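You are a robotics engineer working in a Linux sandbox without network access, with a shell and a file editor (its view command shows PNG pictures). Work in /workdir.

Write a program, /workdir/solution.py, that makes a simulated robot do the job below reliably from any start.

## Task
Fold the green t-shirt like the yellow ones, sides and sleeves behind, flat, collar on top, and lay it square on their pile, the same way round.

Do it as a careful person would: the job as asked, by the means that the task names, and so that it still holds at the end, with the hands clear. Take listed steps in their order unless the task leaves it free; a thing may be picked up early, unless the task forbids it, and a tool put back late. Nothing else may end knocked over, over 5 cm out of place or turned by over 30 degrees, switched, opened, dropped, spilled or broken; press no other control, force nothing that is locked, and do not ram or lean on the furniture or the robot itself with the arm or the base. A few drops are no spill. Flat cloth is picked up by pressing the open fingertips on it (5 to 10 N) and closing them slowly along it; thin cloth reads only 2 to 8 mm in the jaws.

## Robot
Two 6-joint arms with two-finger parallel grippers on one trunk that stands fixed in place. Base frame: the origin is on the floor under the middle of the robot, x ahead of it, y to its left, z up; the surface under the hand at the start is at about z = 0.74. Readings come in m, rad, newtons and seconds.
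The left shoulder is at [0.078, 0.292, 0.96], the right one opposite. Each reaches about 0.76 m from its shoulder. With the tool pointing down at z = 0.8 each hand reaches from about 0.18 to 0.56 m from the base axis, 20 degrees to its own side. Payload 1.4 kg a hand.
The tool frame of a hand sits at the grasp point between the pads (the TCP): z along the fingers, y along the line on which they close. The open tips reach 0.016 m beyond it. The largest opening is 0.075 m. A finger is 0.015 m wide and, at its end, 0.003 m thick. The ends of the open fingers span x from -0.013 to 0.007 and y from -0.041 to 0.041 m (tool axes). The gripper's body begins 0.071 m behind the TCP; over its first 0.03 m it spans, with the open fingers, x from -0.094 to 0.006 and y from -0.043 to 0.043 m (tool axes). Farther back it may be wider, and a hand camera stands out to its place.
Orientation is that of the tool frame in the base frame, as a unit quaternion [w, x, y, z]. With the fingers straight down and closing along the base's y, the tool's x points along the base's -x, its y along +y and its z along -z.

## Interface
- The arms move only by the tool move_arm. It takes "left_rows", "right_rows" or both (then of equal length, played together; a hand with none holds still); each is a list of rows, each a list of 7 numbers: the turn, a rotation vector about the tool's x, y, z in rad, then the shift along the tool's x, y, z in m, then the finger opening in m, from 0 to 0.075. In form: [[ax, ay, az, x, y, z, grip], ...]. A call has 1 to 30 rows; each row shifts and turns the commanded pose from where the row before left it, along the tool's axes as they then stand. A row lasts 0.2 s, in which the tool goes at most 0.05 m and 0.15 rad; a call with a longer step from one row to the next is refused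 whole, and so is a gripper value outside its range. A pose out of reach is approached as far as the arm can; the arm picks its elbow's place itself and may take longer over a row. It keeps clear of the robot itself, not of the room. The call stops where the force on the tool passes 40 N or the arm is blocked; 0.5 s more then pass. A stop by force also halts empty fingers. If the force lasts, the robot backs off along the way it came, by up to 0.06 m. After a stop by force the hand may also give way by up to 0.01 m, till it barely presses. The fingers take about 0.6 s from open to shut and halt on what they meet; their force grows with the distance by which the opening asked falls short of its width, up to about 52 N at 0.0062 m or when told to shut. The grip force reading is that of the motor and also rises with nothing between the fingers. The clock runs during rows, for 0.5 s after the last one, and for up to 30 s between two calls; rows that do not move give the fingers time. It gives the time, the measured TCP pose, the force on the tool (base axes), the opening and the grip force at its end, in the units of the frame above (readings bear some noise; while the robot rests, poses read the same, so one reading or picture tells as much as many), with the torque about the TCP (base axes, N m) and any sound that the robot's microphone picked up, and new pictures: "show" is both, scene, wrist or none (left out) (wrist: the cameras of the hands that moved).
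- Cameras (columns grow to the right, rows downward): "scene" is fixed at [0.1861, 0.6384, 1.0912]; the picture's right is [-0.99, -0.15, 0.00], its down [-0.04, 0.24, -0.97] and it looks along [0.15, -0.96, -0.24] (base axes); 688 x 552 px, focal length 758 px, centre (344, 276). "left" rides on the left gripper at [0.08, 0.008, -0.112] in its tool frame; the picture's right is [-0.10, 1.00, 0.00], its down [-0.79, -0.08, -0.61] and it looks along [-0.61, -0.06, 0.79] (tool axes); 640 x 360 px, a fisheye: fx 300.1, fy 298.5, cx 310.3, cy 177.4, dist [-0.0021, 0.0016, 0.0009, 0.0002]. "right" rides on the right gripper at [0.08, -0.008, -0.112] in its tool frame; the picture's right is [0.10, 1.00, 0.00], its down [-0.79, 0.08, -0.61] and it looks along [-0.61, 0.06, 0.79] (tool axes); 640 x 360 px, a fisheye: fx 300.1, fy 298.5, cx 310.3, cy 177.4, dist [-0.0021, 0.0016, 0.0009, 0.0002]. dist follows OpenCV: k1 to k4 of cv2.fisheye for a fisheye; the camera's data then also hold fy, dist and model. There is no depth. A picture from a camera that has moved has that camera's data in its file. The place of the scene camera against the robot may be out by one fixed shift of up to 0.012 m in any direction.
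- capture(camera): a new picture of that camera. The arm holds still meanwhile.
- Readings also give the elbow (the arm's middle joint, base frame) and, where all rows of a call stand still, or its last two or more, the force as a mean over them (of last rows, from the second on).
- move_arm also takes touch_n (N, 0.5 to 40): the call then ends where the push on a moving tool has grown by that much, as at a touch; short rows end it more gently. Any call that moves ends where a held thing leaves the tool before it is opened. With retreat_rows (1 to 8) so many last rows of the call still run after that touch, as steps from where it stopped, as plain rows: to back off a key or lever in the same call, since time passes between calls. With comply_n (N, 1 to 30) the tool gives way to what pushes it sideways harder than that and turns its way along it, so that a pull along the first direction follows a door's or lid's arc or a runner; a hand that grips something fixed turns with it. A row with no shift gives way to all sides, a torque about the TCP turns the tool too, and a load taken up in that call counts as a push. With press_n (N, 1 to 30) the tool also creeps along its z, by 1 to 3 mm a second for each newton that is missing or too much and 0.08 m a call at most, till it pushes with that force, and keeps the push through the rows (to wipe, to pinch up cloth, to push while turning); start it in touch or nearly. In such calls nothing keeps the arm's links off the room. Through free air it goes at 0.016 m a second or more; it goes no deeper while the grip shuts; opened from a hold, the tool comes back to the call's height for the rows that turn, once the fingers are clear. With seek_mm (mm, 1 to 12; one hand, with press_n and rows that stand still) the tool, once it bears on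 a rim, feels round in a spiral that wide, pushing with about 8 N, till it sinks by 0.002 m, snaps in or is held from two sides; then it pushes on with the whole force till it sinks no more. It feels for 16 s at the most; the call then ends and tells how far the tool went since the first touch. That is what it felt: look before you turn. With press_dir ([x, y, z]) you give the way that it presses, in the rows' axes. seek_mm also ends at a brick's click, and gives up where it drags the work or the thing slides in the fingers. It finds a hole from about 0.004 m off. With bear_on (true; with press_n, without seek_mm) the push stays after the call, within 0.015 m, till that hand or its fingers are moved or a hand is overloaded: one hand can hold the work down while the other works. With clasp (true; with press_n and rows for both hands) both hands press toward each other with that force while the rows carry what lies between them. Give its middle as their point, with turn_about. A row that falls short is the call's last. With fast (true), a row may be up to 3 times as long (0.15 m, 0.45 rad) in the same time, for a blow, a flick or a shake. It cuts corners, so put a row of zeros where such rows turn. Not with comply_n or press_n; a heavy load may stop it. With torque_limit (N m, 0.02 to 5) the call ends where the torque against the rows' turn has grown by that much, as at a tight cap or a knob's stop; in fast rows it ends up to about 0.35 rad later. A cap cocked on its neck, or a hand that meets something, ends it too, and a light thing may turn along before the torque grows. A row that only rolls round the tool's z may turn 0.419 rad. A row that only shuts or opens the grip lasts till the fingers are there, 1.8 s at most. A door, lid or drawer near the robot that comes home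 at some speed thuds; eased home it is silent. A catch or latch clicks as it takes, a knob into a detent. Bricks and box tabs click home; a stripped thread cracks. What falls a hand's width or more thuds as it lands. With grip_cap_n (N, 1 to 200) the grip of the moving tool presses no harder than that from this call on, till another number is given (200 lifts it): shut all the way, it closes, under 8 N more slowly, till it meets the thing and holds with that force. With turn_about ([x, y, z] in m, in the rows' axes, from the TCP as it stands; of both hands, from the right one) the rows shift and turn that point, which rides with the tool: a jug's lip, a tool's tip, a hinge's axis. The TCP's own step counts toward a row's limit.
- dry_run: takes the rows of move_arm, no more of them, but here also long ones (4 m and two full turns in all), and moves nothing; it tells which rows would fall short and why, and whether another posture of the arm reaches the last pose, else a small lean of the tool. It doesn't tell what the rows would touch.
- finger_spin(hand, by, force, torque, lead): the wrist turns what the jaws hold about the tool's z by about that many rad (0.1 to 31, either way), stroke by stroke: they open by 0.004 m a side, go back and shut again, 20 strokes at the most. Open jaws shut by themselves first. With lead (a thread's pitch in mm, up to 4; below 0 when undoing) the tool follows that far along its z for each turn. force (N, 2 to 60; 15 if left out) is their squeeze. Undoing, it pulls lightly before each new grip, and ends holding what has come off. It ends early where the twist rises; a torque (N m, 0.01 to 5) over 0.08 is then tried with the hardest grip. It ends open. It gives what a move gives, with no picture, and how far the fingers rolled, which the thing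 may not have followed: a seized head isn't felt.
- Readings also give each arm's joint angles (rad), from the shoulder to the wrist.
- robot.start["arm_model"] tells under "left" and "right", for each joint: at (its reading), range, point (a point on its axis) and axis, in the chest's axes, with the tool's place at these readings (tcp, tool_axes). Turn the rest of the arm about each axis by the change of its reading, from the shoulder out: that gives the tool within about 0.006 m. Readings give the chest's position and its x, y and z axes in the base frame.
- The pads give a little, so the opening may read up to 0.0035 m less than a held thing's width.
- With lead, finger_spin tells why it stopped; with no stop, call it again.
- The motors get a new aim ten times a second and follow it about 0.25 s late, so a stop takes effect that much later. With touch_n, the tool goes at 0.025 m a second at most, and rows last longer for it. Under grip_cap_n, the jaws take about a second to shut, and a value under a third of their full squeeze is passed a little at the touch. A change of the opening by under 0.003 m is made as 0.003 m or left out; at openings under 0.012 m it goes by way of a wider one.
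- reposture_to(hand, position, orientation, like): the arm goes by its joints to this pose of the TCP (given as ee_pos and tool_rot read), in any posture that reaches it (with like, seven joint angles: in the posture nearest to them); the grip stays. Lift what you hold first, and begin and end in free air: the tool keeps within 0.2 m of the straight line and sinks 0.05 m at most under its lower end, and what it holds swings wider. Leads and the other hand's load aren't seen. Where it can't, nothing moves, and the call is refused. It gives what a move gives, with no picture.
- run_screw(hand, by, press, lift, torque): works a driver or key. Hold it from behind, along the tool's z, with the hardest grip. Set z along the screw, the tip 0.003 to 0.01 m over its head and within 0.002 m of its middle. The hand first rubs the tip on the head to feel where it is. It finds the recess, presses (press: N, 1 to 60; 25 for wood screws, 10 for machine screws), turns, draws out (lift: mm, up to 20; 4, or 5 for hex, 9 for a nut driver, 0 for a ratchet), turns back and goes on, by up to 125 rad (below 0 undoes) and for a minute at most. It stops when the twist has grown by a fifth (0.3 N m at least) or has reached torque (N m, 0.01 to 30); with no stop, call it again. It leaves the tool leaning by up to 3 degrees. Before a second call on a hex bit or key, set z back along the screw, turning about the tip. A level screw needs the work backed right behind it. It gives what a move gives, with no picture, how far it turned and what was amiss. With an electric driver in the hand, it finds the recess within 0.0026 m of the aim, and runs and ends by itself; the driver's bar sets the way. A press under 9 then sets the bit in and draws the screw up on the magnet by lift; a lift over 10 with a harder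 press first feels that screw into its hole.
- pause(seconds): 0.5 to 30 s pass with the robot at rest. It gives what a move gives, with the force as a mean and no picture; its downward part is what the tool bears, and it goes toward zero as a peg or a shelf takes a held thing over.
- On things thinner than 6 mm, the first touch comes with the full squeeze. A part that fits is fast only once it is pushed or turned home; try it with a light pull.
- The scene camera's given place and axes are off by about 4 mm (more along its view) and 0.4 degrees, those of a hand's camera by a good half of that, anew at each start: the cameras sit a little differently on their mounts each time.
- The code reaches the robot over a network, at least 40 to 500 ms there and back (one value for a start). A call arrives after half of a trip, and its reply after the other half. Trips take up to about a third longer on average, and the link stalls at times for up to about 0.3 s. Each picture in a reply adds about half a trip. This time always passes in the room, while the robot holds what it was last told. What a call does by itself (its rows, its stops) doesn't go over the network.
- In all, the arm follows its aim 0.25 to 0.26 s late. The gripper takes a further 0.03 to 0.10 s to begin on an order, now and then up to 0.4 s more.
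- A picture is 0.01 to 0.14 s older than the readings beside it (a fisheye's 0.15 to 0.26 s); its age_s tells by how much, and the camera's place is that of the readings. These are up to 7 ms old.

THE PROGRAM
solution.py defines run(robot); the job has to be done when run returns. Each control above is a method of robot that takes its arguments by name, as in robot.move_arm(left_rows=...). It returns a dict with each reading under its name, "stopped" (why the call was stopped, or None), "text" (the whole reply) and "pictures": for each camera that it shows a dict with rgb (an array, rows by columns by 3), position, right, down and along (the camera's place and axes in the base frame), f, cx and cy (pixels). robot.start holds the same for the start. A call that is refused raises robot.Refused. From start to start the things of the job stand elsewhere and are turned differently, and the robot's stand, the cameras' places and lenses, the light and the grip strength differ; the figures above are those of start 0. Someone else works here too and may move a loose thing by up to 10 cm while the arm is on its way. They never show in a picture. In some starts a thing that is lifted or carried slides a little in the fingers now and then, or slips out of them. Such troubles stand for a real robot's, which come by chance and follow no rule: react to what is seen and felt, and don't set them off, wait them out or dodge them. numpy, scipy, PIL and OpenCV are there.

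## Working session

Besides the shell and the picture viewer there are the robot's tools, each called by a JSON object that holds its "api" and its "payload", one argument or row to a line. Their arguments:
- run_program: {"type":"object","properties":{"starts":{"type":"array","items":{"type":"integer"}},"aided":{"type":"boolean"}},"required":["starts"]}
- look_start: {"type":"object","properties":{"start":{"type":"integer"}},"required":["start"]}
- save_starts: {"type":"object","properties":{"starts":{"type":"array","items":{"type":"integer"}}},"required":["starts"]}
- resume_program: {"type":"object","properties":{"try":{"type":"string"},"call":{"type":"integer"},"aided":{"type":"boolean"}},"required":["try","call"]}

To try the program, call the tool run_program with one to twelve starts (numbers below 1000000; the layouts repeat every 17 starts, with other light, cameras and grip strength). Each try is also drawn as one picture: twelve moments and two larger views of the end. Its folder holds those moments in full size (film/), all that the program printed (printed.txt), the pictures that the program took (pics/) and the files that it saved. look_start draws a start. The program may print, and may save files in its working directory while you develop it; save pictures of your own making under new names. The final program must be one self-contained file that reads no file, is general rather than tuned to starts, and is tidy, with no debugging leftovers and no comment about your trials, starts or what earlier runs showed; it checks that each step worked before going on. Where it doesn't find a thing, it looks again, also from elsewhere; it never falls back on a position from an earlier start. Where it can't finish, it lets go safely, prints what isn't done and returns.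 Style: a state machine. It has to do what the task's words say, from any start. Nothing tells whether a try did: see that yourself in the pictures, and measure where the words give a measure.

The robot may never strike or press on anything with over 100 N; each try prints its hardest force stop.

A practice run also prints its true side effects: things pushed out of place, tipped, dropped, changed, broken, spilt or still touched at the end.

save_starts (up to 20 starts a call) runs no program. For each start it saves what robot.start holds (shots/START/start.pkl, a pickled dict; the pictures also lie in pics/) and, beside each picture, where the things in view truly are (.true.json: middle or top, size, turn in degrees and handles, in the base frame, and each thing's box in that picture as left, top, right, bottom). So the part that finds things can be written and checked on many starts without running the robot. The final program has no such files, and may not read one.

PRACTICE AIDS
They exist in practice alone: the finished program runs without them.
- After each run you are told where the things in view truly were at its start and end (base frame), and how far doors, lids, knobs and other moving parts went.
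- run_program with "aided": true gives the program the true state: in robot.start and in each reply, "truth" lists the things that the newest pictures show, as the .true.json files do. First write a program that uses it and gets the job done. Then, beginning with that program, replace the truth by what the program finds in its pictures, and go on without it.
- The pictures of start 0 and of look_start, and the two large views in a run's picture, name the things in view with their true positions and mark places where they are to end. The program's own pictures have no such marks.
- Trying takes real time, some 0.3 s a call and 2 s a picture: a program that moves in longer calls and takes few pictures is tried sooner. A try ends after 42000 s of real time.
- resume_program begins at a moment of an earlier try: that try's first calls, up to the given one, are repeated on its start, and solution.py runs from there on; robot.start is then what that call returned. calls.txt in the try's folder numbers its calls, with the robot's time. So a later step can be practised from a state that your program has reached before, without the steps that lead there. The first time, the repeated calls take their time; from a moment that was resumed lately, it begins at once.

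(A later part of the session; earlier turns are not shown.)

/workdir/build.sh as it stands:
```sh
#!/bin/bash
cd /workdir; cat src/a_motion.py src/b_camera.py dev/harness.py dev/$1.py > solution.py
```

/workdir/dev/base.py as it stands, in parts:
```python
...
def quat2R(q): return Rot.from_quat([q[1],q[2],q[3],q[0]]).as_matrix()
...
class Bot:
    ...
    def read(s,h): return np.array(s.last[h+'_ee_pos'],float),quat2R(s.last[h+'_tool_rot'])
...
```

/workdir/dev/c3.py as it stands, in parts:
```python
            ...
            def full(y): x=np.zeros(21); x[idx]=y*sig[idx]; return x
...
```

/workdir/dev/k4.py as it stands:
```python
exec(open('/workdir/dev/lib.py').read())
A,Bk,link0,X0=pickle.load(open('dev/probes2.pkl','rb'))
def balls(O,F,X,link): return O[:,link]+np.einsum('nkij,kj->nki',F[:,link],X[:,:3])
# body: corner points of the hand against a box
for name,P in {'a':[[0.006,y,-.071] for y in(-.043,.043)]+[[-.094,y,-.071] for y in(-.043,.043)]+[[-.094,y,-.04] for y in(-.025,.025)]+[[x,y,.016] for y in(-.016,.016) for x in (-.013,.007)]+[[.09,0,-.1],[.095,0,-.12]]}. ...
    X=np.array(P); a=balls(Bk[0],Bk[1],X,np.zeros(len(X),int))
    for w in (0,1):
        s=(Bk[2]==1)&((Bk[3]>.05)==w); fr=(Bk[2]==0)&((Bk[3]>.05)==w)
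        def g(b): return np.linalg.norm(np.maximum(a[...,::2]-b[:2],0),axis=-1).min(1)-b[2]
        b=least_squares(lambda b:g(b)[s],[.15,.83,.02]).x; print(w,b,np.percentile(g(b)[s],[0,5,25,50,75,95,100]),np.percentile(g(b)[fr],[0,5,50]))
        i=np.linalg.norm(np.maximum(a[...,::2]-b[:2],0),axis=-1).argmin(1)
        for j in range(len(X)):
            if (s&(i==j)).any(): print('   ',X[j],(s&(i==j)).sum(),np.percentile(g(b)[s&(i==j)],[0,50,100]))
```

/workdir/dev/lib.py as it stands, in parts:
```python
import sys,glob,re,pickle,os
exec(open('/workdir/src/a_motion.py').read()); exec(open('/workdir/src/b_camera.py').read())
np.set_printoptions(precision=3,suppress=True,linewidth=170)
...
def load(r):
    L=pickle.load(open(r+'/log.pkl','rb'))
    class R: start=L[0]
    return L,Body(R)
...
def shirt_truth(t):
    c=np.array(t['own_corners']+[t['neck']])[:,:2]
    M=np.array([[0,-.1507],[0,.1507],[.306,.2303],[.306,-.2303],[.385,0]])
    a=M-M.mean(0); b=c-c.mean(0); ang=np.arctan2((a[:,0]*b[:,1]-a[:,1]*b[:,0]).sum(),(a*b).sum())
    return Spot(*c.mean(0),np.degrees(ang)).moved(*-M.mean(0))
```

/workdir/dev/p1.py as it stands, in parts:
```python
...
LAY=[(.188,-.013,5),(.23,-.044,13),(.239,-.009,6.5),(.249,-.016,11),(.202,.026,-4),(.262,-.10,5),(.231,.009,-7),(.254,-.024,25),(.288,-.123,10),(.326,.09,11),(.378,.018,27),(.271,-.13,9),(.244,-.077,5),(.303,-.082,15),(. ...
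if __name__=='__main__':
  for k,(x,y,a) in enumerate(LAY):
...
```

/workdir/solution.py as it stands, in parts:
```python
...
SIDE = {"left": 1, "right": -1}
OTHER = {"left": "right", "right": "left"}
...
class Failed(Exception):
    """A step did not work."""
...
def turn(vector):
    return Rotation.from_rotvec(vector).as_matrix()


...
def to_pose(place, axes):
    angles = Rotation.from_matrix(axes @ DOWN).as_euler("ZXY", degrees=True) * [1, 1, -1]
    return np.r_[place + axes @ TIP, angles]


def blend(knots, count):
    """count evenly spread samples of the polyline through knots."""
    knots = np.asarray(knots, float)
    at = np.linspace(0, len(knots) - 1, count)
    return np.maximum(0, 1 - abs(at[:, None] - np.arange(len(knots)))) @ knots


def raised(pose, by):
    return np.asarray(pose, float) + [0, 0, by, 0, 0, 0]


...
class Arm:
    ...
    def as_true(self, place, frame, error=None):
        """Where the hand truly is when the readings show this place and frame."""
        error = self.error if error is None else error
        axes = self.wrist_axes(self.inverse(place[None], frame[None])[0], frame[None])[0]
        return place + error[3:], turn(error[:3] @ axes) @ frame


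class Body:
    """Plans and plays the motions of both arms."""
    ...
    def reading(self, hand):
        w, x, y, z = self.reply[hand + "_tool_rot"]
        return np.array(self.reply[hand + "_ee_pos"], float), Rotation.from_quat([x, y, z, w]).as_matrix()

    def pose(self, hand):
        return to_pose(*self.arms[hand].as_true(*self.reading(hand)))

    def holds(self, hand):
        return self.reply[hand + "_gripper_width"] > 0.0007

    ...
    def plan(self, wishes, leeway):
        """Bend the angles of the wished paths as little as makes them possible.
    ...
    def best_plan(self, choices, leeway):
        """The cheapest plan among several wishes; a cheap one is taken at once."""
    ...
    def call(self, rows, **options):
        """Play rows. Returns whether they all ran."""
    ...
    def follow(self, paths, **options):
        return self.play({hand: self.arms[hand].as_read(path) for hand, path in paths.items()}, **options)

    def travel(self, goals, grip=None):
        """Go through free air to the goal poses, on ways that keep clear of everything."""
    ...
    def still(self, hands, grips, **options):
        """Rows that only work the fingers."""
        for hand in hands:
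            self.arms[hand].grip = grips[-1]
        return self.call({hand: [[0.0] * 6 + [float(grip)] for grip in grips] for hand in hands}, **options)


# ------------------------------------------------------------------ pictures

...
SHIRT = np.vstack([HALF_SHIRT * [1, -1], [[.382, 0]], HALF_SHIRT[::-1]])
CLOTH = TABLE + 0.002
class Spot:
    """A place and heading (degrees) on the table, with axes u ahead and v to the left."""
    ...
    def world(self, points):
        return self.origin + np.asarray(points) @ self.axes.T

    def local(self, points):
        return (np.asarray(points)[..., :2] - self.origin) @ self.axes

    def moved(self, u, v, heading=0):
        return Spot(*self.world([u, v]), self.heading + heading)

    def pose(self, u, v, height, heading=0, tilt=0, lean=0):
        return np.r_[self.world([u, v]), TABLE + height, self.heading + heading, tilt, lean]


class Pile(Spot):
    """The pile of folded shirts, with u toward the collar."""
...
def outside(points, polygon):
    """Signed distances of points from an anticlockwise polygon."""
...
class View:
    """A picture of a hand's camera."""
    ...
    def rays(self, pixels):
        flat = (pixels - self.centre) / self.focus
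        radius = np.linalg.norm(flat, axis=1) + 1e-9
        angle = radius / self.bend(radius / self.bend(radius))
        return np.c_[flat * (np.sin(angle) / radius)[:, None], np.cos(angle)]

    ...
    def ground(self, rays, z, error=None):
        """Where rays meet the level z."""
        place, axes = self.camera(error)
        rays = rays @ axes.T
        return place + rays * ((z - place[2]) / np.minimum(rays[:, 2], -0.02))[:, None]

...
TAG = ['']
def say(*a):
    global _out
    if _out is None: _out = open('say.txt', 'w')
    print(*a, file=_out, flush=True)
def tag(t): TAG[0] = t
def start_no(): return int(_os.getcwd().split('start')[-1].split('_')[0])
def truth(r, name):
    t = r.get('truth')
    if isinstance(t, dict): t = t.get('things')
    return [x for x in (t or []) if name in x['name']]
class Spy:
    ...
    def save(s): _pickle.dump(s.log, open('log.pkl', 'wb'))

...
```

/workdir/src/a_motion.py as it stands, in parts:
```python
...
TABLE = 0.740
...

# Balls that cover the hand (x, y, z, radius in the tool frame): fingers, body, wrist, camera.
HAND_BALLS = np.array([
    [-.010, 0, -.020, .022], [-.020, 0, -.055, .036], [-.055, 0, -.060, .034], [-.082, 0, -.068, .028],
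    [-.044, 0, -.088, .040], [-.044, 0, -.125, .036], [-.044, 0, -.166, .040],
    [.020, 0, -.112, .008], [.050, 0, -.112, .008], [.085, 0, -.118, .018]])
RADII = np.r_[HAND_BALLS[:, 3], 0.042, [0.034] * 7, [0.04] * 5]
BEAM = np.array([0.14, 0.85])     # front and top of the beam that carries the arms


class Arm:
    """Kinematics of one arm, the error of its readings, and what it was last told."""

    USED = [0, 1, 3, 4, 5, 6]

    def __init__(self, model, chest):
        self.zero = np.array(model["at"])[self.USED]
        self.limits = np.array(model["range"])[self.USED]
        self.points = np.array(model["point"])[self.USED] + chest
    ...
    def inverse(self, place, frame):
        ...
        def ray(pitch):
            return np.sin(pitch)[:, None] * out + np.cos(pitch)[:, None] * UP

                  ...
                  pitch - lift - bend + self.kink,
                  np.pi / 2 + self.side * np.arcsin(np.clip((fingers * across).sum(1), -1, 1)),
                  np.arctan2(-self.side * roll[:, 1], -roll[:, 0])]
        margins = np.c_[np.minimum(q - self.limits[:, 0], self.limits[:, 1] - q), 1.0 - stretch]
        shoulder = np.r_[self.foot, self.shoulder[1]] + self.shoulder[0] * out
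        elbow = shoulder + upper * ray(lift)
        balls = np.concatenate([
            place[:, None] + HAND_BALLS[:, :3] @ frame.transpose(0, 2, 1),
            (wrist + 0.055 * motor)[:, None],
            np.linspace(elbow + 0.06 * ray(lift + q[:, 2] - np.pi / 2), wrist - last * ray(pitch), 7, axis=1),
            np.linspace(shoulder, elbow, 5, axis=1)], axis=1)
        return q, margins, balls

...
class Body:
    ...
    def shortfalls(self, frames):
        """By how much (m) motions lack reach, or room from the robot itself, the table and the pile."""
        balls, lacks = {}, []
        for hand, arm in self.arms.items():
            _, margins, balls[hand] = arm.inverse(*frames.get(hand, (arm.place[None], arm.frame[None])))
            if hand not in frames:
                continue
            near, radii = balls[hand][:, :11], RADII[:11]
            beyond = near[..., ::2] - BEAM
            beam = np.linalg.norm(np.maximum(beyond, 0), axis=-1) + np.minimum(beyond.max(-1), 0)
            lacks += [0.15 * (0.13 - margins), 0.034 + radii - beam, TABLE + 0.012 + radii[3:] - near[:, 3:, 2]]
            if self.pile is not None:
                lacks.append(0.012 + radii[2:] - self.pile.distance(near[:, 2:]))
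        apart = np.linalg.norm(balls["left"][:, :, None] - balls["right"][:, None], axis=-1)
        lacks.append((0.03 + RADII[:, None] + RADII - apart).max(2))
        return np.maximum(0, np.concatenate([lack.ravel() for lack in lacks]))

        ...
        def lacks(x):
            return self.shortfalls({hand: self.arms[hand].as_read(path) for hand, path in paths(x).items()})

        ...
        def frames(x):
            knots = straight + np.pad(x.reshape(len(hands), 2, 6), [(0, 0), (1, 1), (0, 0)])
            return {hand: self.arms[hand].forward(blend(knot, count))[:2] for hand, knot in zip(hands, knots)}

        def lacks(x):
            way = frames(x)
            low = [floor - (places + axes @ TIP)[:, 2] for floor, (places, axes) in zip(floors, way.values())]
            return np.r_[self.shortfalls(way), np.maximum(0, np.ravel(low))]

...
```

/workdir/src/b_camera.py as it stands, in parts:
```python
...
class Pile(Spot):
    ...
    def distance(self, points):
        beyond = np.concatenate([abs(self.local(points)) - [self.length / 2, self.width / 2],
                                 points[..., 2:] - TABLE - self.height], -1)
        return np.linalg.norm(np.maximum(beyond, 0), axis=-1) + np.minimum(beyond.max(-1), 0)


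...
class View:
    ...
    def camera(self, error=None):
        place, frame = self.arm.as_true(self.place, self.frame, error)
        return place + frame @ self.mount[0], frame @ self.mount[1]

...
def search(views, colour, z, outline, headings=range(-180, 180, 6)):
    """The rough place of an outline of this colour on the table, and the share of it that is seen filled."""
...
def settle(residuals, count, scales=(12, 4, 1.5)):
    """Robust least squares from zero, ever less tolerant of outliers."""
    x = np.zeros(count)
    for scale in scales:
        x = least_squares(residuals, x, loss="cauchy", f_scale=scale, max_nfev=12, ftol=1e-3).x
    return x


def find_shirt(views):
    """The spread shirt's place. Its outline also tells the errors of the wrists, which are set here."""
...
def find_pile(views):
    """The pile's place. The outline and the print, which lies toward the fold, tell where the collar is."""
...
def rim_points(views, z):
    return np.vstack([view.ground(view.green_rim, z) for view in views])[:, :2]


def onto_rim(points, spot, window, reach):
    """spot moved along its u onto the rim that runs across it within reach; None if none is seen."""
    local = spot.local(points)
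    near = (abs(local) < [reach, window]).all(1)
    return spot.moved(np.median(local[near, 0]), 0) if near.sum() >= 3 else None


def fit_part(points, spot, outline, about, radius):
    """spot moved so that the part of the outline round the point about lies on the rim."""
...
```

```bash
cd /workdir && python - <<'EOF'
s=open('dev/k4.py').read()
s=s.replace("def g(b): return np.linalg.norm(np.maximum(a[...,::2]-b[:2],0),axis=-1).min(1)-b[2]","def G(b): d=a[...,::2]-b[:2]; return np.linalg.norm(np.maximum(d,0),axis=-1)+np.minimum(d.max(-1),0)-b[2]\n        def g(b): return G(b).min(1)")
s=s.replace("i=np.linalg.norm(np.maximum(a[...,::2]-b[:2],0),axis=-1).argmin(1)","i=G(b).argmin(1)")
open('dev/k4.py','w').write(s)
EOF
OMP_NUM_THREADS=1 python dev/k4.py
```

```text
0 [ 0.335  1.041 -0.172] [-0.029 -0.009 -0.004 -0.001  0.004  0.013  0.021] [-0.015 -0.014  0.004]
    [ 0.006 -0.043 -0.071] 28 [-0.01  -0.003  0.008]
    [ 0.006  0.043 -0.071] 34 [-0.008 -0.002  0.015]
    [-0.094 -0.043 -0.071] 35 [-0.011 -0.002  0.021]
    [-0.094  0.043 -0.071] 30 [-0.008 -0.003  0.005]
    [-0.094 -0.025 -0.04 ] 9 [-0.008  0.001  0.007]
    [-0.094  0.025 -0.04 ] 12 [-0.011 -0.001  0.007]
    [-0.013 -0.016  0.016] 2 [-0.008 -0.006 -0.005]
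    [ 0.007 -0.016  0.016] 19 [-0.016 -0.001  0.014]
    [-0.013  0.016  0.016] 1 [0.002 0.002 0.002]
    [0.007 0.016 0.016] 31 [-0.029 -0.002  0.013]
    [ 0.09  0.   -0.1 ] 16 [-0.015 -0.004  0.   ]
    [ 0.095  0.    -0.12 ] 71 [-0.018  0.006  0.02 ]
1 [ 0.216  0.911 -0.041] [-0.028 -0.013 -0.004  0.001  0.005  0.01   0.018] [-0.029 -0.016  0.002]
    [ 0.006 -0.043 -0.071] 35 [-0.006  0.003  0.015]
    [ 0.006  0.043 -0.071] 49 [-0.004  0.005  0.016]
    [-0.094 -0.043 -0.071] 43 [-0.019  0.003  0.011]
    [-0.094  0.043 -0.071] 42 [-0.016  0.002  0.016]
    [-0.094 -0.025 -0.04 ] 7 [-0.013  0.     0.005]
    [-0.094  0.025 -0.04 ] 10 [-0.016 -0.003  0.011]
    [-0.013 -0.016  0.016] 1 [0.018 0.018 0.018]
    [ 0.007 -0.016  0.016] 21 [-0.02  -0.01   0.014]
    [-0.013  0.016  0.016] 1 [0.001 0.001 0.001]
    [0.007 0.016 0.016] 18 [-0.028  0.003  0.01 ]
    [ 0.09  0.   -0.1 ] 24 [-0.016 -0.008  0.002]
    [ 0.095  0.    -0.12 ] 51 [-0.011 -0.005  0.008]
```

```bash
cd /workdir && python - <<'EOF'
s=open('src/a_motion.py').read()
a=s.index('# Balls that cover the hand'); b=s.index('class Arm:')
s=s[:a]+'''# Balls that cover the hand (x, y, z, radius in the tool frame): fingers, body, wrist, camera.
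HAND_BALLS = np.array([
    [-.005, 0, 0, .016], [-.015, 0, -.035, .028], [-.070, 0, -.050, .028],
    [-.014, -.022, -.071, .024], [-.014, .022, -.071, .024], [-.074, -.022, -.071, .024], [-.074, .022, -.071, .024],
    [-.044, 0, -.095, .036], [-.044, 0, -.135, .032], [-.044, 0, -.175, .036],
    [.020, 0, -.112, .008], [.050, 0, -.112, .008], [.083, 0, -.110, .020]])
RADII = np.r_[HAND_BALLS[:, 3], 0.036, 0.044, [0.038] * 6, 0.047, [0.04] * 4, 0.07]
# The hand's outermost corners, without and with its fingertips.
HAND_CORNERS = np.array([[x, side * y, z] for side in (-1, 1) for x, y, z in [
    (.006, .043, -.071), (-.094, .043, -.071), (-.094, .025, -.04), (.09, .005, -.1), (.095, .005, -.12)]])
ALL_CORNERS = np.vstack([HAND_CORNERS, [[x, y, .016] for x in (-.013, .007) for y in (-.016, .016)]])
BEAM = np.array([0.184, 0.876])     # front and top of the room kept round the beam that carries the arms


'''+s[b:]
s=s.replace("(wrist + 0.055 * motor)[:, None],","(wrist + 0.066 * motor)[:, None], (wrist - 0.05 * ray(pitch))[:, None],")
a=s.index('            near, radii = balls[hand]'); b=s.index('        apart =')
s=s[:a]+'''            places, axes = frames[hand]
            corners = places[:, None] + ALL_CORNERS @ axes.transpose(0, 2, 1)
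            bulk, beyond = corners[:, :len(HAND_CORNERS)], corners[..., ::2] - BEAM
            lacks += [0.15 * (0.13 - margins), 0.002 - beyond.max(-1), TABLE + 0.022 - bulk[..., 2]]
            if self.pile is not None:
                lacks.append(0.016 - self.pile.distance(bulk))
'''+s[b:]
s=s.replace("(0.03 + RADII[:, None]","(0.034 + RADII[:, None]")
open('src/a_motion.py','w').write(s)
EOF
OMP_NUM_THREADS=1 python dev/k1.py | grep -A26 "arm gap"
```

```text
arm gap pct [-0.042 -0.032 -0.02  -0.007 -0.003  0.001  0.006  0.014  0.031]
0 3 [-0.027 -0.026 -0.021 -0.02  -0.02 ]
1 14 [-0.031 -0.024 -0.018 -0.003  0.013]
2 91 [-0.038 -0.029 -0.012  0.002  0.013]
3 47 [-0.033 -0.029 -0.009 -0.002  0.005]
4 30 [-0.042 -0.027 -0.01   0.002  0.003]
5 130 [-0.037 -0.027 -0.006  0.005  0.013]
6 136 [-0.042 -0.025 -0.008  0.002  0.013]
7 16 [-0.031 -0.016 -0.005  0.002  0.002]
8 50 [-0.015 -0.009 -0.003  0.003  0.016]
9 98 [-0.021 -0.009 -0.004  0.002  0.008]
10 7 [-0.014 -0.009 -0.001  0.003  0.003]
12 55 [-0.029 -0.022 -0.007  0.002  0.013]
13 783 [-0.017 -0.008 -0.002  0.005  0.031]
14 124 [-0.011 -0.006  0.001  0.005  0.01 ]
17 4 [0.003 0.003 0.009 0.016 0.018]
18 7 [-0.011 -0.009 -0.005 -0.     0.003]
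19 14 [-0.008 -0.006 -0.003  0.006  0.007]
20 11 [-0.01  -0.006 -0.     0.001  0.005]
21 85 [-0.015 -0.006  0.001  0.005  0.018]
body gap pct [-0.036 -0.028 -0.024 -0.022 -0.008 -0.002  0.044  0.049  0.05 ]
0 33 [-0.016 -0.016 -0.016  0.001  0.003]
1 29 [-0.028 -0.024 -0.021 -0.016 -0.006]
2 23 [-0.028 -0.028 -0.024 -0.02  -0.007]
3 104 [-0.024 -0.024 -0.008  0.014  0.035]
4 125 [-0.024 -0.024 -0.009  0.     0.027]
5 82 [-0.024 -0.024 -0.015 -0.004 -0.002]
```

```bash
cd /workdir && cat > dev/e8.py <<'EOF'

def mirror(p,h): s=SIDE[h]; return np.array(p,float)*[1,s,1,s,s,1]
def arc(a,c,height,n=11,e=1.4):
    t=np.linspace(0,1,n); s=0.5*t+0.25*(1-np.cos(np.pi*t)); P=a+np.outer(s,c-a); P[:,2]+=height*(1-abs(2*s-1)**e)**(1/e); return P
def between(l,r): d=l-r; return Spot(*(l+r)/2,np.degrees(np.arctan2(-d[0],d[1])))
def rect(l,w): return np.array([[-l,-w],[l,-w],[l,w],[-l,w]])/2
def unit(a): a=np.radians(a); return np.stack([np.cos(a),np.sin(a)],-1)
def trailer(A,B,ell=.16,n=20,bmax=45):
    """A,B: spots of the grip (heading = diagonal). Returns xy, heading"""
    def roll(x):
        beta=blend(x[1:,None],n)[:,0]; ds=x[0]/n; th=A.heading+np.r_[0,np.cumsum(np.degrees(np.sin(np.radians(beta))*ds/ell))]
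        return A.origin+np.vstack([[0,0],np.cumsum(ds*unit((th[1:]+th[:-1])/2+beta),0)]),th
    def res(x):
        P,th=roll(x); r=np.linalg.norm(P-[.06,-.3],axis=1)
        return np.r_[(P[-1]-B.origin)/.0005,(th[-1]-B.heading)/1.,x[1:]/40,np.maximum(abs(x[1:])-bmax,0)/5,np.diff(x[1:])/25,np.maximum(r-.55,0)/.01,x[0]/.2]
    d=B.origin-A.origin; b0=np.clip((B.heading-A.heading)/4,-45,45)
    x=least_squares(res,np.r_[np.linalg.norm(d)*(1+abs(b0)/120),[b0]*5],x_scale=[.1]+[20]*5).x; say('TRAILER',x); return roll(x)
PINCH=[[12,1.5,15],[25,20,25],[20,15,25]]
class X:
    def __init__(s,robot):
        s.r=robot; s.b=robot.body=Body(robot); s.var=start_no()//17%12; s.t=None; s.see(robot.start)
    def see(s,r):
        t=truth(r,'green')
        if t: s.t=t[0]
    def views(s):
        s.see(s.b.reply); return [View(s.b,h,p) for h,p in s.b.reply['pictures'].items() if h in HANDS]
    def res(s,S,key='own_corners'):
        if s.t: P=np.array(s.t[key]+[s.t['neck']]); say('RES',TAG[0],s.t['top_z'],s.t['lies_open'],str((np.c_[S.local(P),P[:,2]-TABLE]*1000).round().astype(int).tolist()).replace(' ',''))
    def go(s,goals,grip=None):
        for _ in range(3):
            if s.b.travel(goals,grip): return
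            say('  TRAVEL failed',TAG[0])
    def look(s,t,goals=None,at=(.43,0)):
        goals=goals or {h:mirror([.43,.15,.97,-78,10,0],h)+[np.clip(at[0]-.43,-.08,.04),np.clip(at[1],-.05,.05),0,0,0,0] for h in HANDS}
        tag(t); P=s.b.plan({h:np.array(g,float)[None] for h,g in goals.items()},[[20,10,10]])[0]; s.go({h:p[0] for h,p in P.items()},0.075); s.b.still(P,[.075],show='both'); return s.views()
    def pinch(s,t,P,edges,inside,opening,draw,thick=0.0,force=6,z=CLOTH):
        """edges: hand -> Spot on the rim, u outward. Returns corrected edges."""
        b=s.b; tag(t+' over'); s.go({h:raised(p[0],.04) for h,p in P.items()},opening); b.still(P,[opening],show='wrist'); at={}; edges=dict(edges)
        for v in s.views():
            h=v.hand; e=onto_rim(rim_points([v],z),edges[h],.014,.025); at[h]=P[h][0].copy()
            say('  EDGE',t,h,None if e is None else round(edges[h].local(e.origin)[0]*1000,1))
            if e is not None: at[h][:2]+=e.origin-edges[h].origin; edges[h]=e
            at[h][2]=CLOTH+thick+.01*abs(np.sin(np.radians(at[h][5])))+opening/2*abs(np.sin(np.radians(at[h][4])))
        todo=list(P)
        for n in range(2):
            tag(t+' down'); b.follow({h:np.array([raised(at[h],.02),at[h]]) for h in todo},step=.014)
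            G=np.linspace(opening,.012,int(opening/.009)+1)[1:]; tag(t+' shut')
            b.call({h:[[0.]*6+[opening]]*(3+3*n)+[[0,0,0,*(np.r_[edges[h].axes[:,0],0]@b.arms[h].frame*-draw/len(G)).tolist(),float(g)] for g in G]+[[0.]*7] for h in todo},press_n=force+2*n,show='wrist')
            for h in todo: b.arms[h].grip=0.0; b.arms[h].place=b.arms[h].place-draw*np.r_[edges[h].axes[:,0],0]
            todo=[h for h in todo if not b.holds(h)]
            if not todo: break
            say('  MISS',t,todo); tag(t+' again'); b.follow({h:raised(b.pose(h),.025)[None] for h in todo},grip=opening)
            if n: raise Failed('no grip')
        return edges
    def here(s,h,like=None):
        a=s.b.arms[h]; p=to_pose(*a.as_true(a.place,a.frame)); p[:3]=s.b.pose(h)[:3]
        if like is not None: p[3]=like+(p[3]-like+180)%360-180
        return p
    def move(s,t,W,lee,step=.025,**kw):
        P,c=s.b.plan(W,lee); say('  PLAN',t,round(c,1)); tag(t); return s.b.follow({h:p[1:] for h,p in P.items()},step=step,**kw)
    def release(s,t,wipe,grip=.02,then=None):
        b=s.b; tag(t+' open'); b.still(wipe,[grip]); W={}
        for h,d in wipe.items():
            p=s.here(h); q=p+np.r_[d,0,0,0]; W[h]=blend([p,q,raised(q,.03)]+([then] if then is not None else []),7 if then is not None else 3)
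        s.move(t+' off',W,[[.1,.1,.1],[15,15,15],[20,20,20]],step=.03)
    def survey(s):
        b=s.b; V=s.views(); Q=find_pile(V) or Pile(.4,-.42,0)
        V+=s.look('survey',{'left':[.37,.06,.96,-10,0,0],'right':[Q.origin[0]+.035,Q.origin[1],.93,10,0,5]}); V+=s.look('look')
        s.S=find_shirt(V); s.Q=b.pile=find_pile(V); say('SHIRT',s.S.origin,s.S.heading,'PILE',s.Q.origin,s.Q.heading,[np.degrees(a.error[:3]) for a in b.arms.values()]); s.res(s.S)
        for y in np.arange(-.02,.1,.01):
            s.G=Spot(.235,y,0)
            if s.Q.distance(np.c_[s.G.world(blend(SHIRT,60)),[TABLE]*60]).min()>.012: break
    def fold_in(s,t,h,F,u,v,height,heading,back):
        k=SIDE[h]; a=s.here(h); c=F.pose(u,k*v,.019,heading*k,back*k,a[5])
        s.move(t+' '+h,{h:arc(a,c,height)},[[.1,.1,.1],[20,15,20],[12,12,20]],show='wrist')
        s.release(t+' '+h,{h:np.r_[F.axes@[0,-k*.028],.012]},then=F.pose(u+.03*(u<.1),k*.17,.10,0,0,a[5]) if s.b.holds(OTHER[h]) else None)
    def drag(s,t,A,B,tilt):
        """carry both hands with the frame A to B"""
        W={}
        for h in HANDS:
            p=s.here(h); l=A.local(p[:2]); W[h]=np.array([p]+[Spot(*(A.origin*(1-f)+B.origin*f),A.heading*(1-f)+B.heading*f).pose(*l,.012,p[3]-A.heading,-SIDE[h]*tilt*f,p[5]) for f in np.linspace(.1,1,6)])
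        s.move(t,W,[[.1,.1,.1],[10,15,15],[10,15,15]],step=.018)
    def hem(s):
        b=s.b; S=s.S; U=[.03,.045][s.var%2]
        U=max(U,(.212-min(S.world([0,k*.15])[0] for k in (1,-1)))/S.axes[0,0])
        P=b.best_plan([{h:S.pose(U,SIDE[h]*.147,0)[None] for h in HANDS}],PINCH[:1])
        E=s.pinch('hem',P,{h:S.moved(U,SIDE[h]*.1505,90*SIDE[h]) for h in HANDS},.004,.026,.010)
        A=between(E['left'].origin,E['right'].origin).moved(-U,0); B=Spot(min(A.origin[0],s.G.origin[0]),s.G.origin[1],0)
        d=A.world([.32,0])-B.origin; B=Spot(*B.origin,.5*np.degrees(np.arctan2(d[1],d[0]))+.3*A.heading); say('HEM',A.origin,A.heading,B.origin,B.heading)
        s.drag('hem drag',A,B,10)
        for h in ('right','left'): s.fold_in('hem',h,B,U,.046,.035,0,[20,5][s.var//2%2])
        s.S=B
    def sleeves(s):
        b=s.b; V=s.look('hem done',at=s.S.world([.2,0])); s.res(s.S); R=rim_points(V,CLOTH)
        T=search(V,'green',CLOTH,np.array([p if p[0]>.1 else p*.6 for p in SHIRT]),s.S.heading+np.arange(-18,19,3))[0]; T=fit_part(R,T,SHIRT,[.42,0],.26); E={}
        for h in HANDS:
            k=SIDE[h]; C=fit_part(rim_points([v for v in V if v.hand==h],CLOTH),T,SHIRT,[.285,k*.21],.06) or T; E[h]=C.moved(.281,k*.2265,k*121); say('  CUFF',h,T.local(E[h].origin),E[h].heading-T.heading)
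        P=b.best_plan([{h:E[h].pose(-.004,0,0,-90*SIDE[h],0,5)[None] for h in HANDS}],PINCH[:1])
        E=s.pinch('cuff',P,E,.004,.026,.010)
        A=between(E['left'].origin,E['right'].origin).moved(-.281,0); B=Spot(max(s.S.origin[0],A.origin[0])+.004,s.S.origin[1],0); B.origin[0]=max(B.origin[0],.225); say('CUFF',A.origin,A.heading,B.origin)
        s.drag('cuff drag',A,B,10)
        for h in ('right','left'): s.fold_in('cuff',h,B,.288,-.032,.10,-20,15)
        s.S=B
    def strip(s):
        V=s.look('strip',at=s.S.world([.2,0])); S=s.S; s.res(S); R=rim_points(V,TABLE+.007); mid=[]
        for u in (.05,.19,.33):
            e=[(onto_rim(R,S.moved(u,k*.087,k*90),.03,.05) or S.moved(u,k*.087)).origin for k in (1,-1)]; mid.append((e[0]+e[1])/2); say('  SIDES',u,S.local(np.array(e))[:,1])
        d=mid[1]-mid[0]; H=Spot(*mid[0],np.degrees(np.arctan2(d[1],d[0]))*.5+S.heading*.5).moved(-.05,0); H=onto_rim(rim_points(V,CLOTH),H,.05,.04) or H
        N=fit_part(rim_points(V,CLOTH),S.moved(0,S.local(mid[2])[1]),SHIRT,[.39,0],.07) or S; say('STRIP',S.local(H.origin),H.heading,S.local(N.world([.385,0])),N.heading)
        return H,N
    def half_up(s,H,N):
        b=s.b; hv=.058; W={}
        for h in HANDS:
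            k=SIDE[h]; way=[(.004,0,0),(.02,.06,0),(.08,.13,0),(.19,.165,0),(.29,.115,-5),(.358,.032,-10)]
            W[h]=blend([H.pose(u,k*hv,z,-90*k,t*k,27)*(1-u/.358)+N.pose(u,k*hv,z,-90*k,t*k,27)*u/.358 for u,z,t in way],16)
        P=b.best_plan([W],PINCH); s.pinch('half',P,{h:H.moved(0,SIDE[h]*hv,180) for h in HANDS},.004,.032,.008,thick=.002)
        tag('half fold'); b.follow({x:p[1:] for x,p in P.items()},step=0.028,show='both')
        s.release('half',{h:np.r_[N.axes@[.025,.01*SIDE[h]],.02] for h in HANDS},.024); return N.moved(.29,0)
    def half_down(s,H,N,top,hv,opening,centre):
        b=s.b; W={}; edge=np.interp(hv,[.05,.064,.15],[.396,.3854,.3485]); c=edge-centre; land=.394-(c-opening/2)
        for h in HANDS:
            k=SIDE[h]; way=[(c,0,0),(c-.04,top*.5,5),(c-.1,top*.87,10),(.19,top,15),(.11,top*.5+.025,20),(land,.03,20)]
            W[h]=blend([H.pose(u,k*hv,z,-85*k,t*k,27)*(1-f)+N.pose(u,k*hv,z,-80*k,t*k,27)*f for u,z,t in way for f in [(u-land)/(c-land)]],16)
        P=b.best_plan([W],PINCH); s.pinch('half',P,{h:N.moved(edge,SIDE[h]*hv,0) for h in HANDS},centre,opening,opening*.35,thick=.001)
        for i,(a,e) in enumerate([(1,7),(7,16)]): tag(f'half fold{i}'); b.follow({x:p[a:e] for x,p in P.items()},step=0.028,show='both')
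        s.release('half',{h:np.r_[H.axes@[-.03,.01*SIDE[h]],.02] for h in HANDS},.024); return H.moved(.095,0)
    def pack(s,t,K):
        V=s.look(t,at=K.origin); R=rim_points(V,TABLE+.01); R=R[np.linalg.norm(R-K.origin,axis=1)<.2]
        x=settle(lambda x:np.r_[outside(K.moved(*x[:3]*[.02,.02,8]).local(R),rect(.19+x[3]*.02,.175+x[4]*.02))*1000,x],5,(20,8,4)); K=K.moved(*x[:3]*[.02,.02,8])
        say('PACK',K.origin,K.heading,.19+x[3]*.02,.175+x[4]*.02); s.res(K); s.res(K,'corners'); return K,R
    def corner(s,K,R,a):
        D=K.moved(0,0,a); L=D.local(R); L=L[abs(L[:,1])<.04]; return D.moved(*np.median(L[L[:,0]>np.percentile(L[:,0],97)-.006],0))
    def watch(s): tag('watch'); s.go({'left':np.array([.45,.33,.93,-90,0,28]),'right':np.array([.40,-.13,.9,60,0,10])})
    def stage(s,t,W,lee,step=.02):
        s.move(t,{'right':W},lee,step=step,show='both'); s.see(s.b.reply); s.see(s.r.capture(camera='left'))
    def uturn(s,K,R,opening,inside,low,high):
        b=s.b; Q=s.Q; C=s.corner(K,R,43); s.watch()
        P=b.best_plan([{'right':C.pose(-inside,0,0,a,0,10)[None]} for a in (70,)],[[15,2,15]])
        C=s.pinch('pack',P,{'right':C},inside,opening,.0,thick=.002,z=TABLE+.01)['right']
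        p=s.here('right'); A=Spot(*p[:2],C.heading); off=p[3]-A.heading; B=Q.moved(0,0,-137).moved(.118-inside-opening*.25,0)
        neck=lambda: np.degrees(np.arctan2(*(s.here('right')[:2]-s.t['neck'][:2])[::-1])); s.see(b.reply); n0=A.heading-neck()
        for i,frac in enumerate((.3,.4,.5,1)):
            xy,th=trailer(A,B); n=int(frac*20)+1; left=np.linalg.norm(np.diff(xy,axis=0),axis=1).sum()*np.linspace(1,0,21)
            z=np.interp(Q.distance(np.c_[xy,th*0+TABLE]),[.02,.12],[Q.height+high,low]); z=np.minimum(z,Q.height+.022+left*.5); p=s.here('right',A.heading+off)
            W=np.c_[xy,TABLE+z,th+off+np.minimum(1,(np.arange(21)+20*i)/6)*(85-off),th*0+15,th*0+10][:n]; W[0]=p
            s.stage(f'carry{i}',W,[[.1,.1,.1],[12,20,20],[12,20,20]])
            est=th[n-1]+(neck()+n0-th[n-1]+180)%360-180; say('  THETA',i,th[n-1],est); A=Spot(*s.here('right')[:2],(est+th[n-1])/2 if i==2 else est)
        s.release('pack',{'right':np.r_[B.axes@[.025,0],.02]},.035)
    def hang(s,K,R,opening,inside,top):
        b=s.b; Q=s.Q; C=s.corner(K,R,137); s.watch()
        P=b.best_plan([{'right':C.pose(-inside,0,0,-90,0,18)[None]}],[[10,2,15]])
        C=s.pinch('pack',P,{'right':C},inside,opening,.0,thick=.002,z=TABLE+.01)['right']
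        D=Q.moved(0,0,-137); e=.118-inside-opening*.25; H=Q.height; p=s.here('right')
        way=[p,C.pose(-.04,0,top*.55,-90,15,20),C.pose(-.10,0,top,-90,10,22),C.pose(-.20,.0,top,-110,10,22),D.pose(-.14,0,top,90,0,22),D.pose(-.05,0,H+(top-H)*.75,90,10,20),D.pose(.03,0,H+(top-H)*.42,90,20,15),D.pose(e,0,H+.022,90,20,12)]
        W=blend(way,22); W[:,3]=np.unwrap(W[:,3],period=360)
        for i,(a,c) in enumerate([(0,6),(6,12),(12,17),(17,21)]):
            w=W[a:c+1].copy(); w[0]=s.here('right',w[0,3]); s.stage(f'carry{i}',w,[[.1,.1,.1],[12,25,15],[12,25,15]],step=.024)
        s.release('pack',{'right':np.r_[D.axes@[.025,0],.02]},.035)
    def end(s):
        Q=s.Q; s.look('end',{'right':[Q.origin[0]+.035,Q.origin[1],.95,10,0,5],'left':[.42,.0,.88,-90,0,35]}); s.res(Q,'corners'); s.res(Q)
    def body(s):
        s.survey(); s.hem(); s.sleeves(); H,N=s.strip(); v=s.var
        if v<6:
            K=s.half_down(H,N,*[(.08,.055,.048,.02),(.14,.055,.048,.02),(.08,.068,.036,.011)][v%3]); s.uturn(*s.pack('half done',K),*[(.045,.012,.03,.04),(.034,.007,.06,.07)][v//3])
        else:
            K=s.half_up(H,N); s.hang(*s.pack('half done',K),*[(.045,.012),(.034,.007),(.056,.018)][v%3],[.25,.21][v//9])
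        s.end()
def run(robot):
    spy=Spy(robot)
    try: X(spy).body()
    except Failed as e: say('FAILED',TAG[0],e)
    finally: spy.save()
EOF
cat > dev/fake.py <<'EOF'
"""Kinematics-only stand-in for the robot with drawn pictures of an ideal cloth, to catch errors before a real try."""
import sys,os,pickle,json,time,numpy as np,cv2
sys.path.insert(0,'/workdir')
import solution as S
from scipy.spatial.transform import Rotation as Rot
HANDS=S.HANDS; quat2R=lambda q:Rot.from_quat([*q[1:],q[0]]).as_matrix()
def shirt_truth(t):
    c=np.array(t['own_corners']+[t['neck']])[:,:2]; M=np.array([[0,-.1507],[0,.1507],[.306,.2303],[.306,-.2303],[.385,0]])
    a=M-M.mean(0); b=c-c.mean(0); ang=np.arctan2((a[:,0]*b[:,1]-a[:,1]*b[:,0]).sum(),(a*b).sum()); return S.Spot(*c.mean(0),np.degrees(ang)).moved(*-M.mean(0))
class Fake:
    class Refused(Exception): pass
    def __init__(s,k):
        s.start=pickle.load(open(f'/workdir/shots/{k%17}/start.pkl','rb'))
        T=s.start['truth']=sum([json.load(open(f'/workdir/shots/{k%17}/pics/000_{c}.true.json'))['things'] for c in('right','left','scene')],[]); s.cur=dict(s.start)
        s.green=shirt_truth([t for t in T if 'green' in t['name']][0]).world(S.SHIRT); y=[t for t in T if 'yellow' in t['name'] and t['centre'][2]>.76][0]; s.Q=S.Spot(*y['centre'][:2],y['yaw']+90)
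        b=S.Body(s); s.V={h:S.View(b,h,s.start['pictures'][h]) for h in HANDS}; px=np.dstack(np.meshgrid(np.arange(640.),np.arange(360.))).reshape(-1,2); s.rays={h:v.rays(px) for h,v in s.V.items()}
        s.start['pictures']={h:s.draw(h) for h in HANDS}
    def draw(s,h):
        v=s.V[h]; v.place,v.frame=np.array(s.cur[h+'_ee_pos']),quat2R(s.cur[h+'_tool_rot']); im=np.full((360,640,3),(190,185,180),np.uint8)
        for poly,z,c in ((s.green,.742,(60,110,65)),(s.Q.world(S.FOLDED),.771,(210,170,70)),(s.Q.world([[-.08,-.03],[-.02,-.03],[-.02,.03],[-.08,.03]]),.771,(230,225,220))):
            m=cv2.fillPoly(np.zeros((2000,2000),np.uint8),[((poly+1)*1000).astype(np.int32)],1); g=((v.ground(s.rays[h],z)[:,:2]+1)*1000).astype(np.float32).reshape(360,640,2)
            im[cv2.remap(m,g[...,0],g[...,1],cv2.INTER_NEAREST)>0]=c
        p,a=v.camera(); return dict(v.picture,rgb=im,position=p,right=a[:,0],down=a[:,1],along=a[:,2])
    def move_arm(s,**kw):
        c=dict(s.cur)
        for h in HANDS:
            rows=kw.get(h+'_rows')
            if not rows: continue
            assert len(rows)<=30; json.dumps(rows)
            p=np.array(c[h+'_ee_pos']); R=quat2R(c[h+'_tool_rot'])
            for r in rows:
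                assert np.linalg.norm(r[:3])<=0.15*(3 if kw.get('fast') else 1) and np.linalg.norm(r[3:6])<=0.05*(3 if kw.get('fast') else 1) and 0<=r[6]<=0.075,r
                p=p+R@r[3:6]; R=R@S.turn(r[:3])
            if 'press_n' in kw: p=p+R[:,2]*.004
            q=Rot.from_matrix(R).as_quat(); c[h+'_ee_pos']=list(p); c[h+'_tool_rot']=[q[3],*q[:3]]; c[h+'_gripper_width']=max(r[6],0.004); n=len(rows)
        c['time']+=0.2*n+0.8; s.cur=c; c['pictures']={h:s.draw(h) for h in HANDS if kw.get(h+'_rows') and kw.get('show')}; return c
    def capture(s,camera): return {'pictures':{camera:s.draw(camera)},'truth':s.cur['truth'],'stopped':None}
    def pause(s,seconds): return s.cur
if __name__=='__main__':
    exec(open('/workdir/dev/fake_hooks.py').read())
    def bp(s,c,l,f=S.Body.plan):
        r=f(s,c,l); S.say('  COST',S.TAG[0].replace(' ','_'),round(r[1],1)); return r
    S.Body.plan=bp; S.Spy.save=lambda s:None
    for k in map(int,sys.argv[1:]):
        d=f'/tmp/fake/start{k}'; os.makedirs(d,exist_ok=True); os.chdir(d); S._out=None; t=time.process_time()
        F=Fake(k); S.run(F); T=open('say.txt').read().split('\n'); print(k,k%17,'t=%.0f cpu=%.0f'%(F.cur['time'],time.process_time()-t),[l for l in T if 'FAIL' in l or 'TRAVEL' in l][:3],' '.join(':'.join(l.split()[1:]) for l in T if 'COST' in l and float(l.split()[-1])>12))
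EOF
cat > dev/fake_hooks.py <<'EOF'
def look(s,t,*a,f=S.X.look,**k):
    if t=='hem done': F.green=s.S.world(np.array([p if p[0]>.1 else p*.6 for p in S.SHIRT]))
    if t=='strip': F.green=s.S.world(np.clip(S.SHIRT,[-1,-.087],[1,.087]))
    return f(s,t,*a,**k)
def pack(s,t,K,f=S.X.pack):
    F.green=K.world(S.rect(.19,.175)); F.neck=K.world([-.09,0]); setneck(); return f(s,t,K)
def setneck():
    for t in F.cur['truth']:
        if 'green' in t['name']: t['neck']=[*F.neck,.75]
def stage(s,t,W,*a,f=S.X.stage,**k):
    r=np.linalg.norm(F.neck-W[0,:2])
    for p in S.blend(W[:,:2],60): d=F.neck-p; F.neck=p+d/np.linalg.norm(d)*r
    if s.var<6: F.neck=W[-1,:2]-.19*S.unit(W[-1,3]-85-18)
    setneck(); return f(s,t,W,*a,**k)
S.X.look=look; S.X.pack=pack; S.X.stage=stage
EOF
./build.sh e8 && (OMP_NUM_THREADS=1 python dev/fake.py 2040 2064 & OMP_NUM_THREADS=1 python dev/fake.py 2152 2170; wait)
```

```text
2152 10 t=98 cpu=7 [] cuff_shut:15.4 carry0:20.6
2170 11 t=97 cpu=5 [] carry0:24.3
2040 0 t=97 cpu=7 [] carry0:56.7
2064 7 t=97 cpu=6 [] carry0:22.1
```

```bash
cd /workdir; grep -v COST /tmp/fake/start2064/say.txt | sed 's/ d\[[^]]*\] F\[[^]]*\]//g; s/rt=[0-9]*//' | cut -c1-150; grep -A14 "pack over" /tmp/fake/start2170/say.txt | sed 's/ d\[[^]]*\] F\[[^]]*\]//g' | grep -v COST;  tail -22 /tmp/fake/start2170/say.txt | grep carry | cut -c1-80
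```

```text
1 survey n=6 t=2.0  | l [370,60,960,-10,-2,3] w=75.0/0 | r [413,-352,930,10,0,5] w=75.0/0
2 survey n=1 t=3.0  | l [370,60,960,-10,-2,3] w=75.0/0 | r [413,-352,930,10,0,5] w=75.0/0
3 look n=5 t=4.8  | l [430,150,970,-78,10,0] w=75.0/0 | r [430,-150,970,78,-10,0] w=75.0/0
4 look n=1 t=5.8  | l [430,150,970,-78,10,0] w=75.0/0 | r [430,-150,970,78,-10,0] w=75.0/0
SHIRT [ 0.252 -0.025] 25.216796028635546 PILE [ 0.379 -0.352] 27.132485731242667 [array([ 0.148, -0.096, -0.061]), array([ 0.083,  0.013, -0.076])]
RES look 0.748 1.0 [[2,-151,2],[2,151,2],[308,230,3],[308,-231,3],[386,0,2]]
5 hem over n=7 t=8.0  | l [231,127,780,25,0,-17] w=26.0/0 | r [356,-139,780,25,0,0] w=26.0/0
6 hem over n=1 t=9.0  | l [231,127,780,25,0,-17] w=26.0/0 | r [356,-139,780,25,0,0] w=26.0/0
  EDGE hem left 0.4
  EDGE hem right 0.2
7 hem down n=3 t=10.4  | l [230,127,745,25,0,-17] w=26.0/0 | r [356,-139,742,25,0,0] w=26.0/0
8 hem shut n=6 t=12.4  | l [234,118,741,25,0,-17] w=4.0/0 | r [352,-130,738,25,0,0] w=4.0/0
HEM [ 0.252 -0.025] 25.216796028635553 [ 0.235 -0.02 ] 19.12686494256424
  PLAN hem drag 0.0
9 hem drag n=3 t=13.8  | l [232,125,756,19,-10,-17] w=4.0/0 | r [323,-135,756,19,10,0] w=4.0/0
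  PLAN hem right 0.9
10 hem right n=6 t=15.8  | r [293,-49,763,26,-15,5] w=4.0/0
11 hem right open n=1 t=16.8  | r [293,-49,763,26,-15,5] w=20.0/0
  PLAN hem right off 1.1
12 hem right off n=8 t=19.2  | r [362,-156,844,20,5,-1] w=20.0/0
  PLAN hem left 0.0
13 hem left n=6 t=21.2  | l [263,39,763,19,20,-17] w=4.0/0
14 hem left open n=1 t=22.2  | l [263,39,763,19,20,-17] w=20.0/0
  PLAN hem left off 0.7
15 hem left off n=8 t=24.6  | l [251,166,844,22,-2,-21] w=20.0/0
16 hem done n=7 t=26.8  | l [425,196,974,-78,10,0] w=75.0/0 | r [424,-104,974,78,-10,0] w=75.0/0
17 hem done n=1 t=27.8  | l [425,196,974,-78,10,0] w=75.0/0 | r [424,-104,974,78,-10,0] w=75.0/0
RES hem done 0.748 1.0 [[32,-160,2],[1,139,2],[297,251,3],[345,-208,3],[399,30,2]]
  CUFF left [0.281 0.227] 121.0
  CUFF right [ 0.281 -0.227] -120.80612175972189
18 cuff over n=8 t=30.2  | l [429,283,782,50,0,5] w=26.0/0 | r [575,-139,782,-11,0,14] w=26.0/0
19 cuff over n=1 t=31.2  | l [429,283,782,50,0,5] w=26.0/0 | r [575,-139,782,-11,0,14] w=26.0/0
  EDGE cuff left -0.2
  EDGE cuff right -0.1
20 cuff down n=3 t=32.6  | l [429,283,744,50,0,5] w=26.0/0 | r [575,-139,746,-11,0,14] w=26.0/0
21 cuff shut n=6 t=34.6  | l [437,277,740,50,0,5] w=4.0/0 | r [578,-129,742,-11,0,14] w=4.0/0
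CUFF [ 0.234 -0.021] 19.193869096417313 [ 0.239 -0.02 ]
  PLAN cuff drag 11.4
22 cuff drag n=8 t=37.0  | l [528,195,756,31,-10,5] w=4.0/0 | r [527,-235,756,-31,10,14] w=4.0/0
  PLAN cuff right 0.3
23 cuff right n=14 t=40.6  | r [526,12,763,21,-14,23] w=4.0/0
24 cuff right open n=1 t=41.6  | r [526,12,763,21,-14,23] w=20.0/0
  PLAN cuff right off 0.3
25 cuff right off n=10 t=44.4  | r [526,-190,844,1,1,17] w=20.0/0
  PLAN cuff left 7.2
26 cuff left n=14 t=48.0  | l [527,-52,763,-32,7,25] w=4.0/0
27 cuff left open n=1 t=49.0  | l [527,-52,763,-32,7,25] w=20.0/0
  PLAN cuff left off 3.8
28 cuff left off n=11 t=52.0  | l [527,150,844,16,-12,5] w=20.0/0
29 strip n=6 t=54.0  | l [439,130,974,-78,10,0] w=75.0/0 | r [438,-170,974,78,-10,0] w=75.0/0
30 strip n=1 t=55.0  | l [439,130,974,-78,10,0] w=75.0/0 | r [438,-170,974,78,-10,0] w=75.0/0
RES strip 0.748 1.0 [[79,-141,2],[-49,132,2],[194,334,3],[390,-83,3],[363,159,2]]
  SIDES 0.05 [ 0.089 -0.089]
  SIDES 0.19 [ 0.089 -0.089]
  SIDES 0.33 [ 0.083 -0.083]
STRIP [-0.002 -0.   ] 0.02538659567972168 [ 0.384 -0.   ] -0.08760609920034902
31 half over n=5 t=56.8  | l [610,35,782,-74,0,42] w=48.0/0 | r [610,-75,782,75,0,39] w=48.0/0
32 half over n=1 t=57.8  | l [610,35,782,-74,0,42] w=48.0/0 | r [610,-75,782,75,0,39] w=48.0/0
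  EDGE half left -1.0
  EDGE half right -0.7
33 half down n=3 t=59.2  | l [609,35,751,-74,0,42] w=48.0/0 | r [609,-75,750,75,0,39] w=48.0/0
34 half shut n=9 t=61.8  | l [593,32,748,-74,0,42] w=4.0/0 | r [593,-72,747,75,0,39] w=4.0/0
35 half fold0 n=6 t=63.8  | l [510,35,863,-79,9,42] w=4.0/0 | r [510,-75,863,80,-10,40] w=4.0/0
36 half fold1 n=10 t=66.6  | l [283,35,771,-85,19,41] w=4.0/0 | r [282,-76,771,86,-20,41] w=4.0/0
37 half open n=1 t=67.6  | l [283,35,771,-85,19,41] w=24.0/0 | r [282,-76,771,86,-20,41] w=24.0/0
  PLAN half off 0.0
38 half off n=3 t=69.0  | l [253,45,822,-85,19,41] w=24.0/0 | r [252,-86,823,86,-20,41] w=24.0/0
39 half done n=4 t=70.6  | l [350,130,971,-78,10,0] w=75.0/0 | r [350,-171,971,78,-10,0] w=75.0/0
40 half done n=1 t=71.6  | l [350,130,971,-78,10,0] w=75.0/0 | r [350,-171,971,78,-10,0] w=75.0/0
PACK [ 0.33  -0.021] 0.07127912574442397 0.18629103120159587 0.17981569313992724
RES half done 0.748 1.0 [[-12,-140,2],[-140,133,2],[103,335,3],[299,-83,3],[-88,0,10]]
RES half done 0.748 1.0 [[-140,133,2],[-12,-140,2],[299,-83,3],[103,335,3],[-88,0,10]]
41 watch n=4 t=73.2  | l [450,330,931,-90,0,28] w=75.0/0 | r [400,-130,901,60,0,10] w=75.0/0
42 pack over n=4 t=74.8  | r [412,55,780,113,0,10] w=45.0/0
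43 pack over n=1 t=75.8  | r [412,55,780,113,0,10] w=45.0/0
  EDGE pack right -3.3
44 pack down n=3 t=77.2  | r [410,53,746,113,0,10] w=45.0/0
45 pack shut n=9 t=79.8  | r [410,53,742,113,0,10] w=4.0/0
TRAILER [  0.645 -51.471 -60.808 -60.214 -48.428  17.802]
  PLAN carry0 9.7
46 carry0 n=12 t=83.0  | r [547,-68,774,70,-3,18] w=4.0/0
  THETA 0 -14.524161430165726 -13.284170391548969
TRAILER [  0.465 -55.377 -60.815 -55.56  -37.295  33.538]
  PLAN carry1 22.1
48 carry1 n=13 t=86.4  | r [517,-243,798,11,-9,25] w=4.0/0
  THETA 1 -70.00152996168508 -68.5737412199155
TRAILER [  0.281 -51.756 -53.518 -48.261  -7.393  36.906]
  PLAN carry2 0.0
50 carry2 n=11 t=89.4  | r [411,-332,825,-23,15,10] w=4.0/0
  THETA 2 -108.02879053467464 -106.49279990443966
TRAILER [  0.141 -42.983 -31.898  -5.206  21.909  34.021]
  PLAN carry3 0.0
52 carry3 n=8 t=91.8  | r [347,-442,807,-26,15,10] w=4.0/0
  THETA 3 -111.12267643211666 -109.580566114893
54 pack open n=1 t=92.8  | r [347,-442,807,-26,15,10] w=35.0/0
  PLAN pack off 0.0
55 pack off n=3 t=94.2  | r [338,-466,861,-26,15,10] w=35.0/0
56 end n=6 t=96.2  | l [420,0,880,-90,0,35] w=75.0/0 | r [414,-353,954,10,0,5] w=75.0/0
57 end n=1 t=97.2  | l [420,0,880,-90,0,35] w=75.0/0 | r [414,-353,954,10,0,5] w=75.0/0
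RES end 0.748 1.0 [[44,499,2],[33,198,2],[337,108,3],[352,568,3],[105,12,10]]
RES end 0.748 1.0 [[33,198,2],[44,499,2],[352,568,3],[337,108,3],[105,12,10]]
41 pack over n=4 t=73.6 rt=4 | r [440,58,781,47,0,18] w=34.0/0
42 pack over n=1 t=74.6 rt=4 | r [440,58,781,47,0,18] w=34.0/0
  EDGE pack right -5.4
43 pack down n=3 t=76.0 rt=4 | r [444,55,748,47,0,18] w=34.0/0
44 pack shut n=7 t=78.2 rt=4 | r [445,56,744,47,0,18] w=4.0/0
  PLAN carry0 0.9
45 carry0 n=12 t=81.4 rt=4 | r [512,-9,994,46,5,33] w=4.0/0
  PLAN carry1 24.3
47 carry1 n=23 t=86.8 rt=5 | r [499,-439,994,-91,7,21] w=4.0/0
  PLAN carry2 1.7
49 carry2 n=8 t=89.2 rt=5 | r [357,-460,896,-82,17,17] w=4.0/0
  PLAN carry3 0.0
  PLAN carry0 0.9
45 carry0 n=12 t=81.4 rt=4 | r [512,-9,994,46,5,33] d[-1,-1,4] F[0,1,0] w=4.0/0
  COST carry0 24.3
  PLAN carry1 24.3
47 carry1 n=23 t=86.8 rt=5 | r [499,-439,994,-91,7,21] d[-1,-1,4] F[0,1,0] w=4.0
  COST carry1 1.7
  PLAN carry2 1.7
49 carry2 n=8 t=89.2 rt=5 | r [357,-460,896,-82,17,17] d[-1,-1,4] F[0,1,0] w=4.0
  COST carry2 0.0
  PLAN carry3 0.0
51 carry3 n=6 t=91.2 rt=5 | r [259,-474,807,-82,20,12] d[-1,-1,4] F[0,1,0] w=4.0
```

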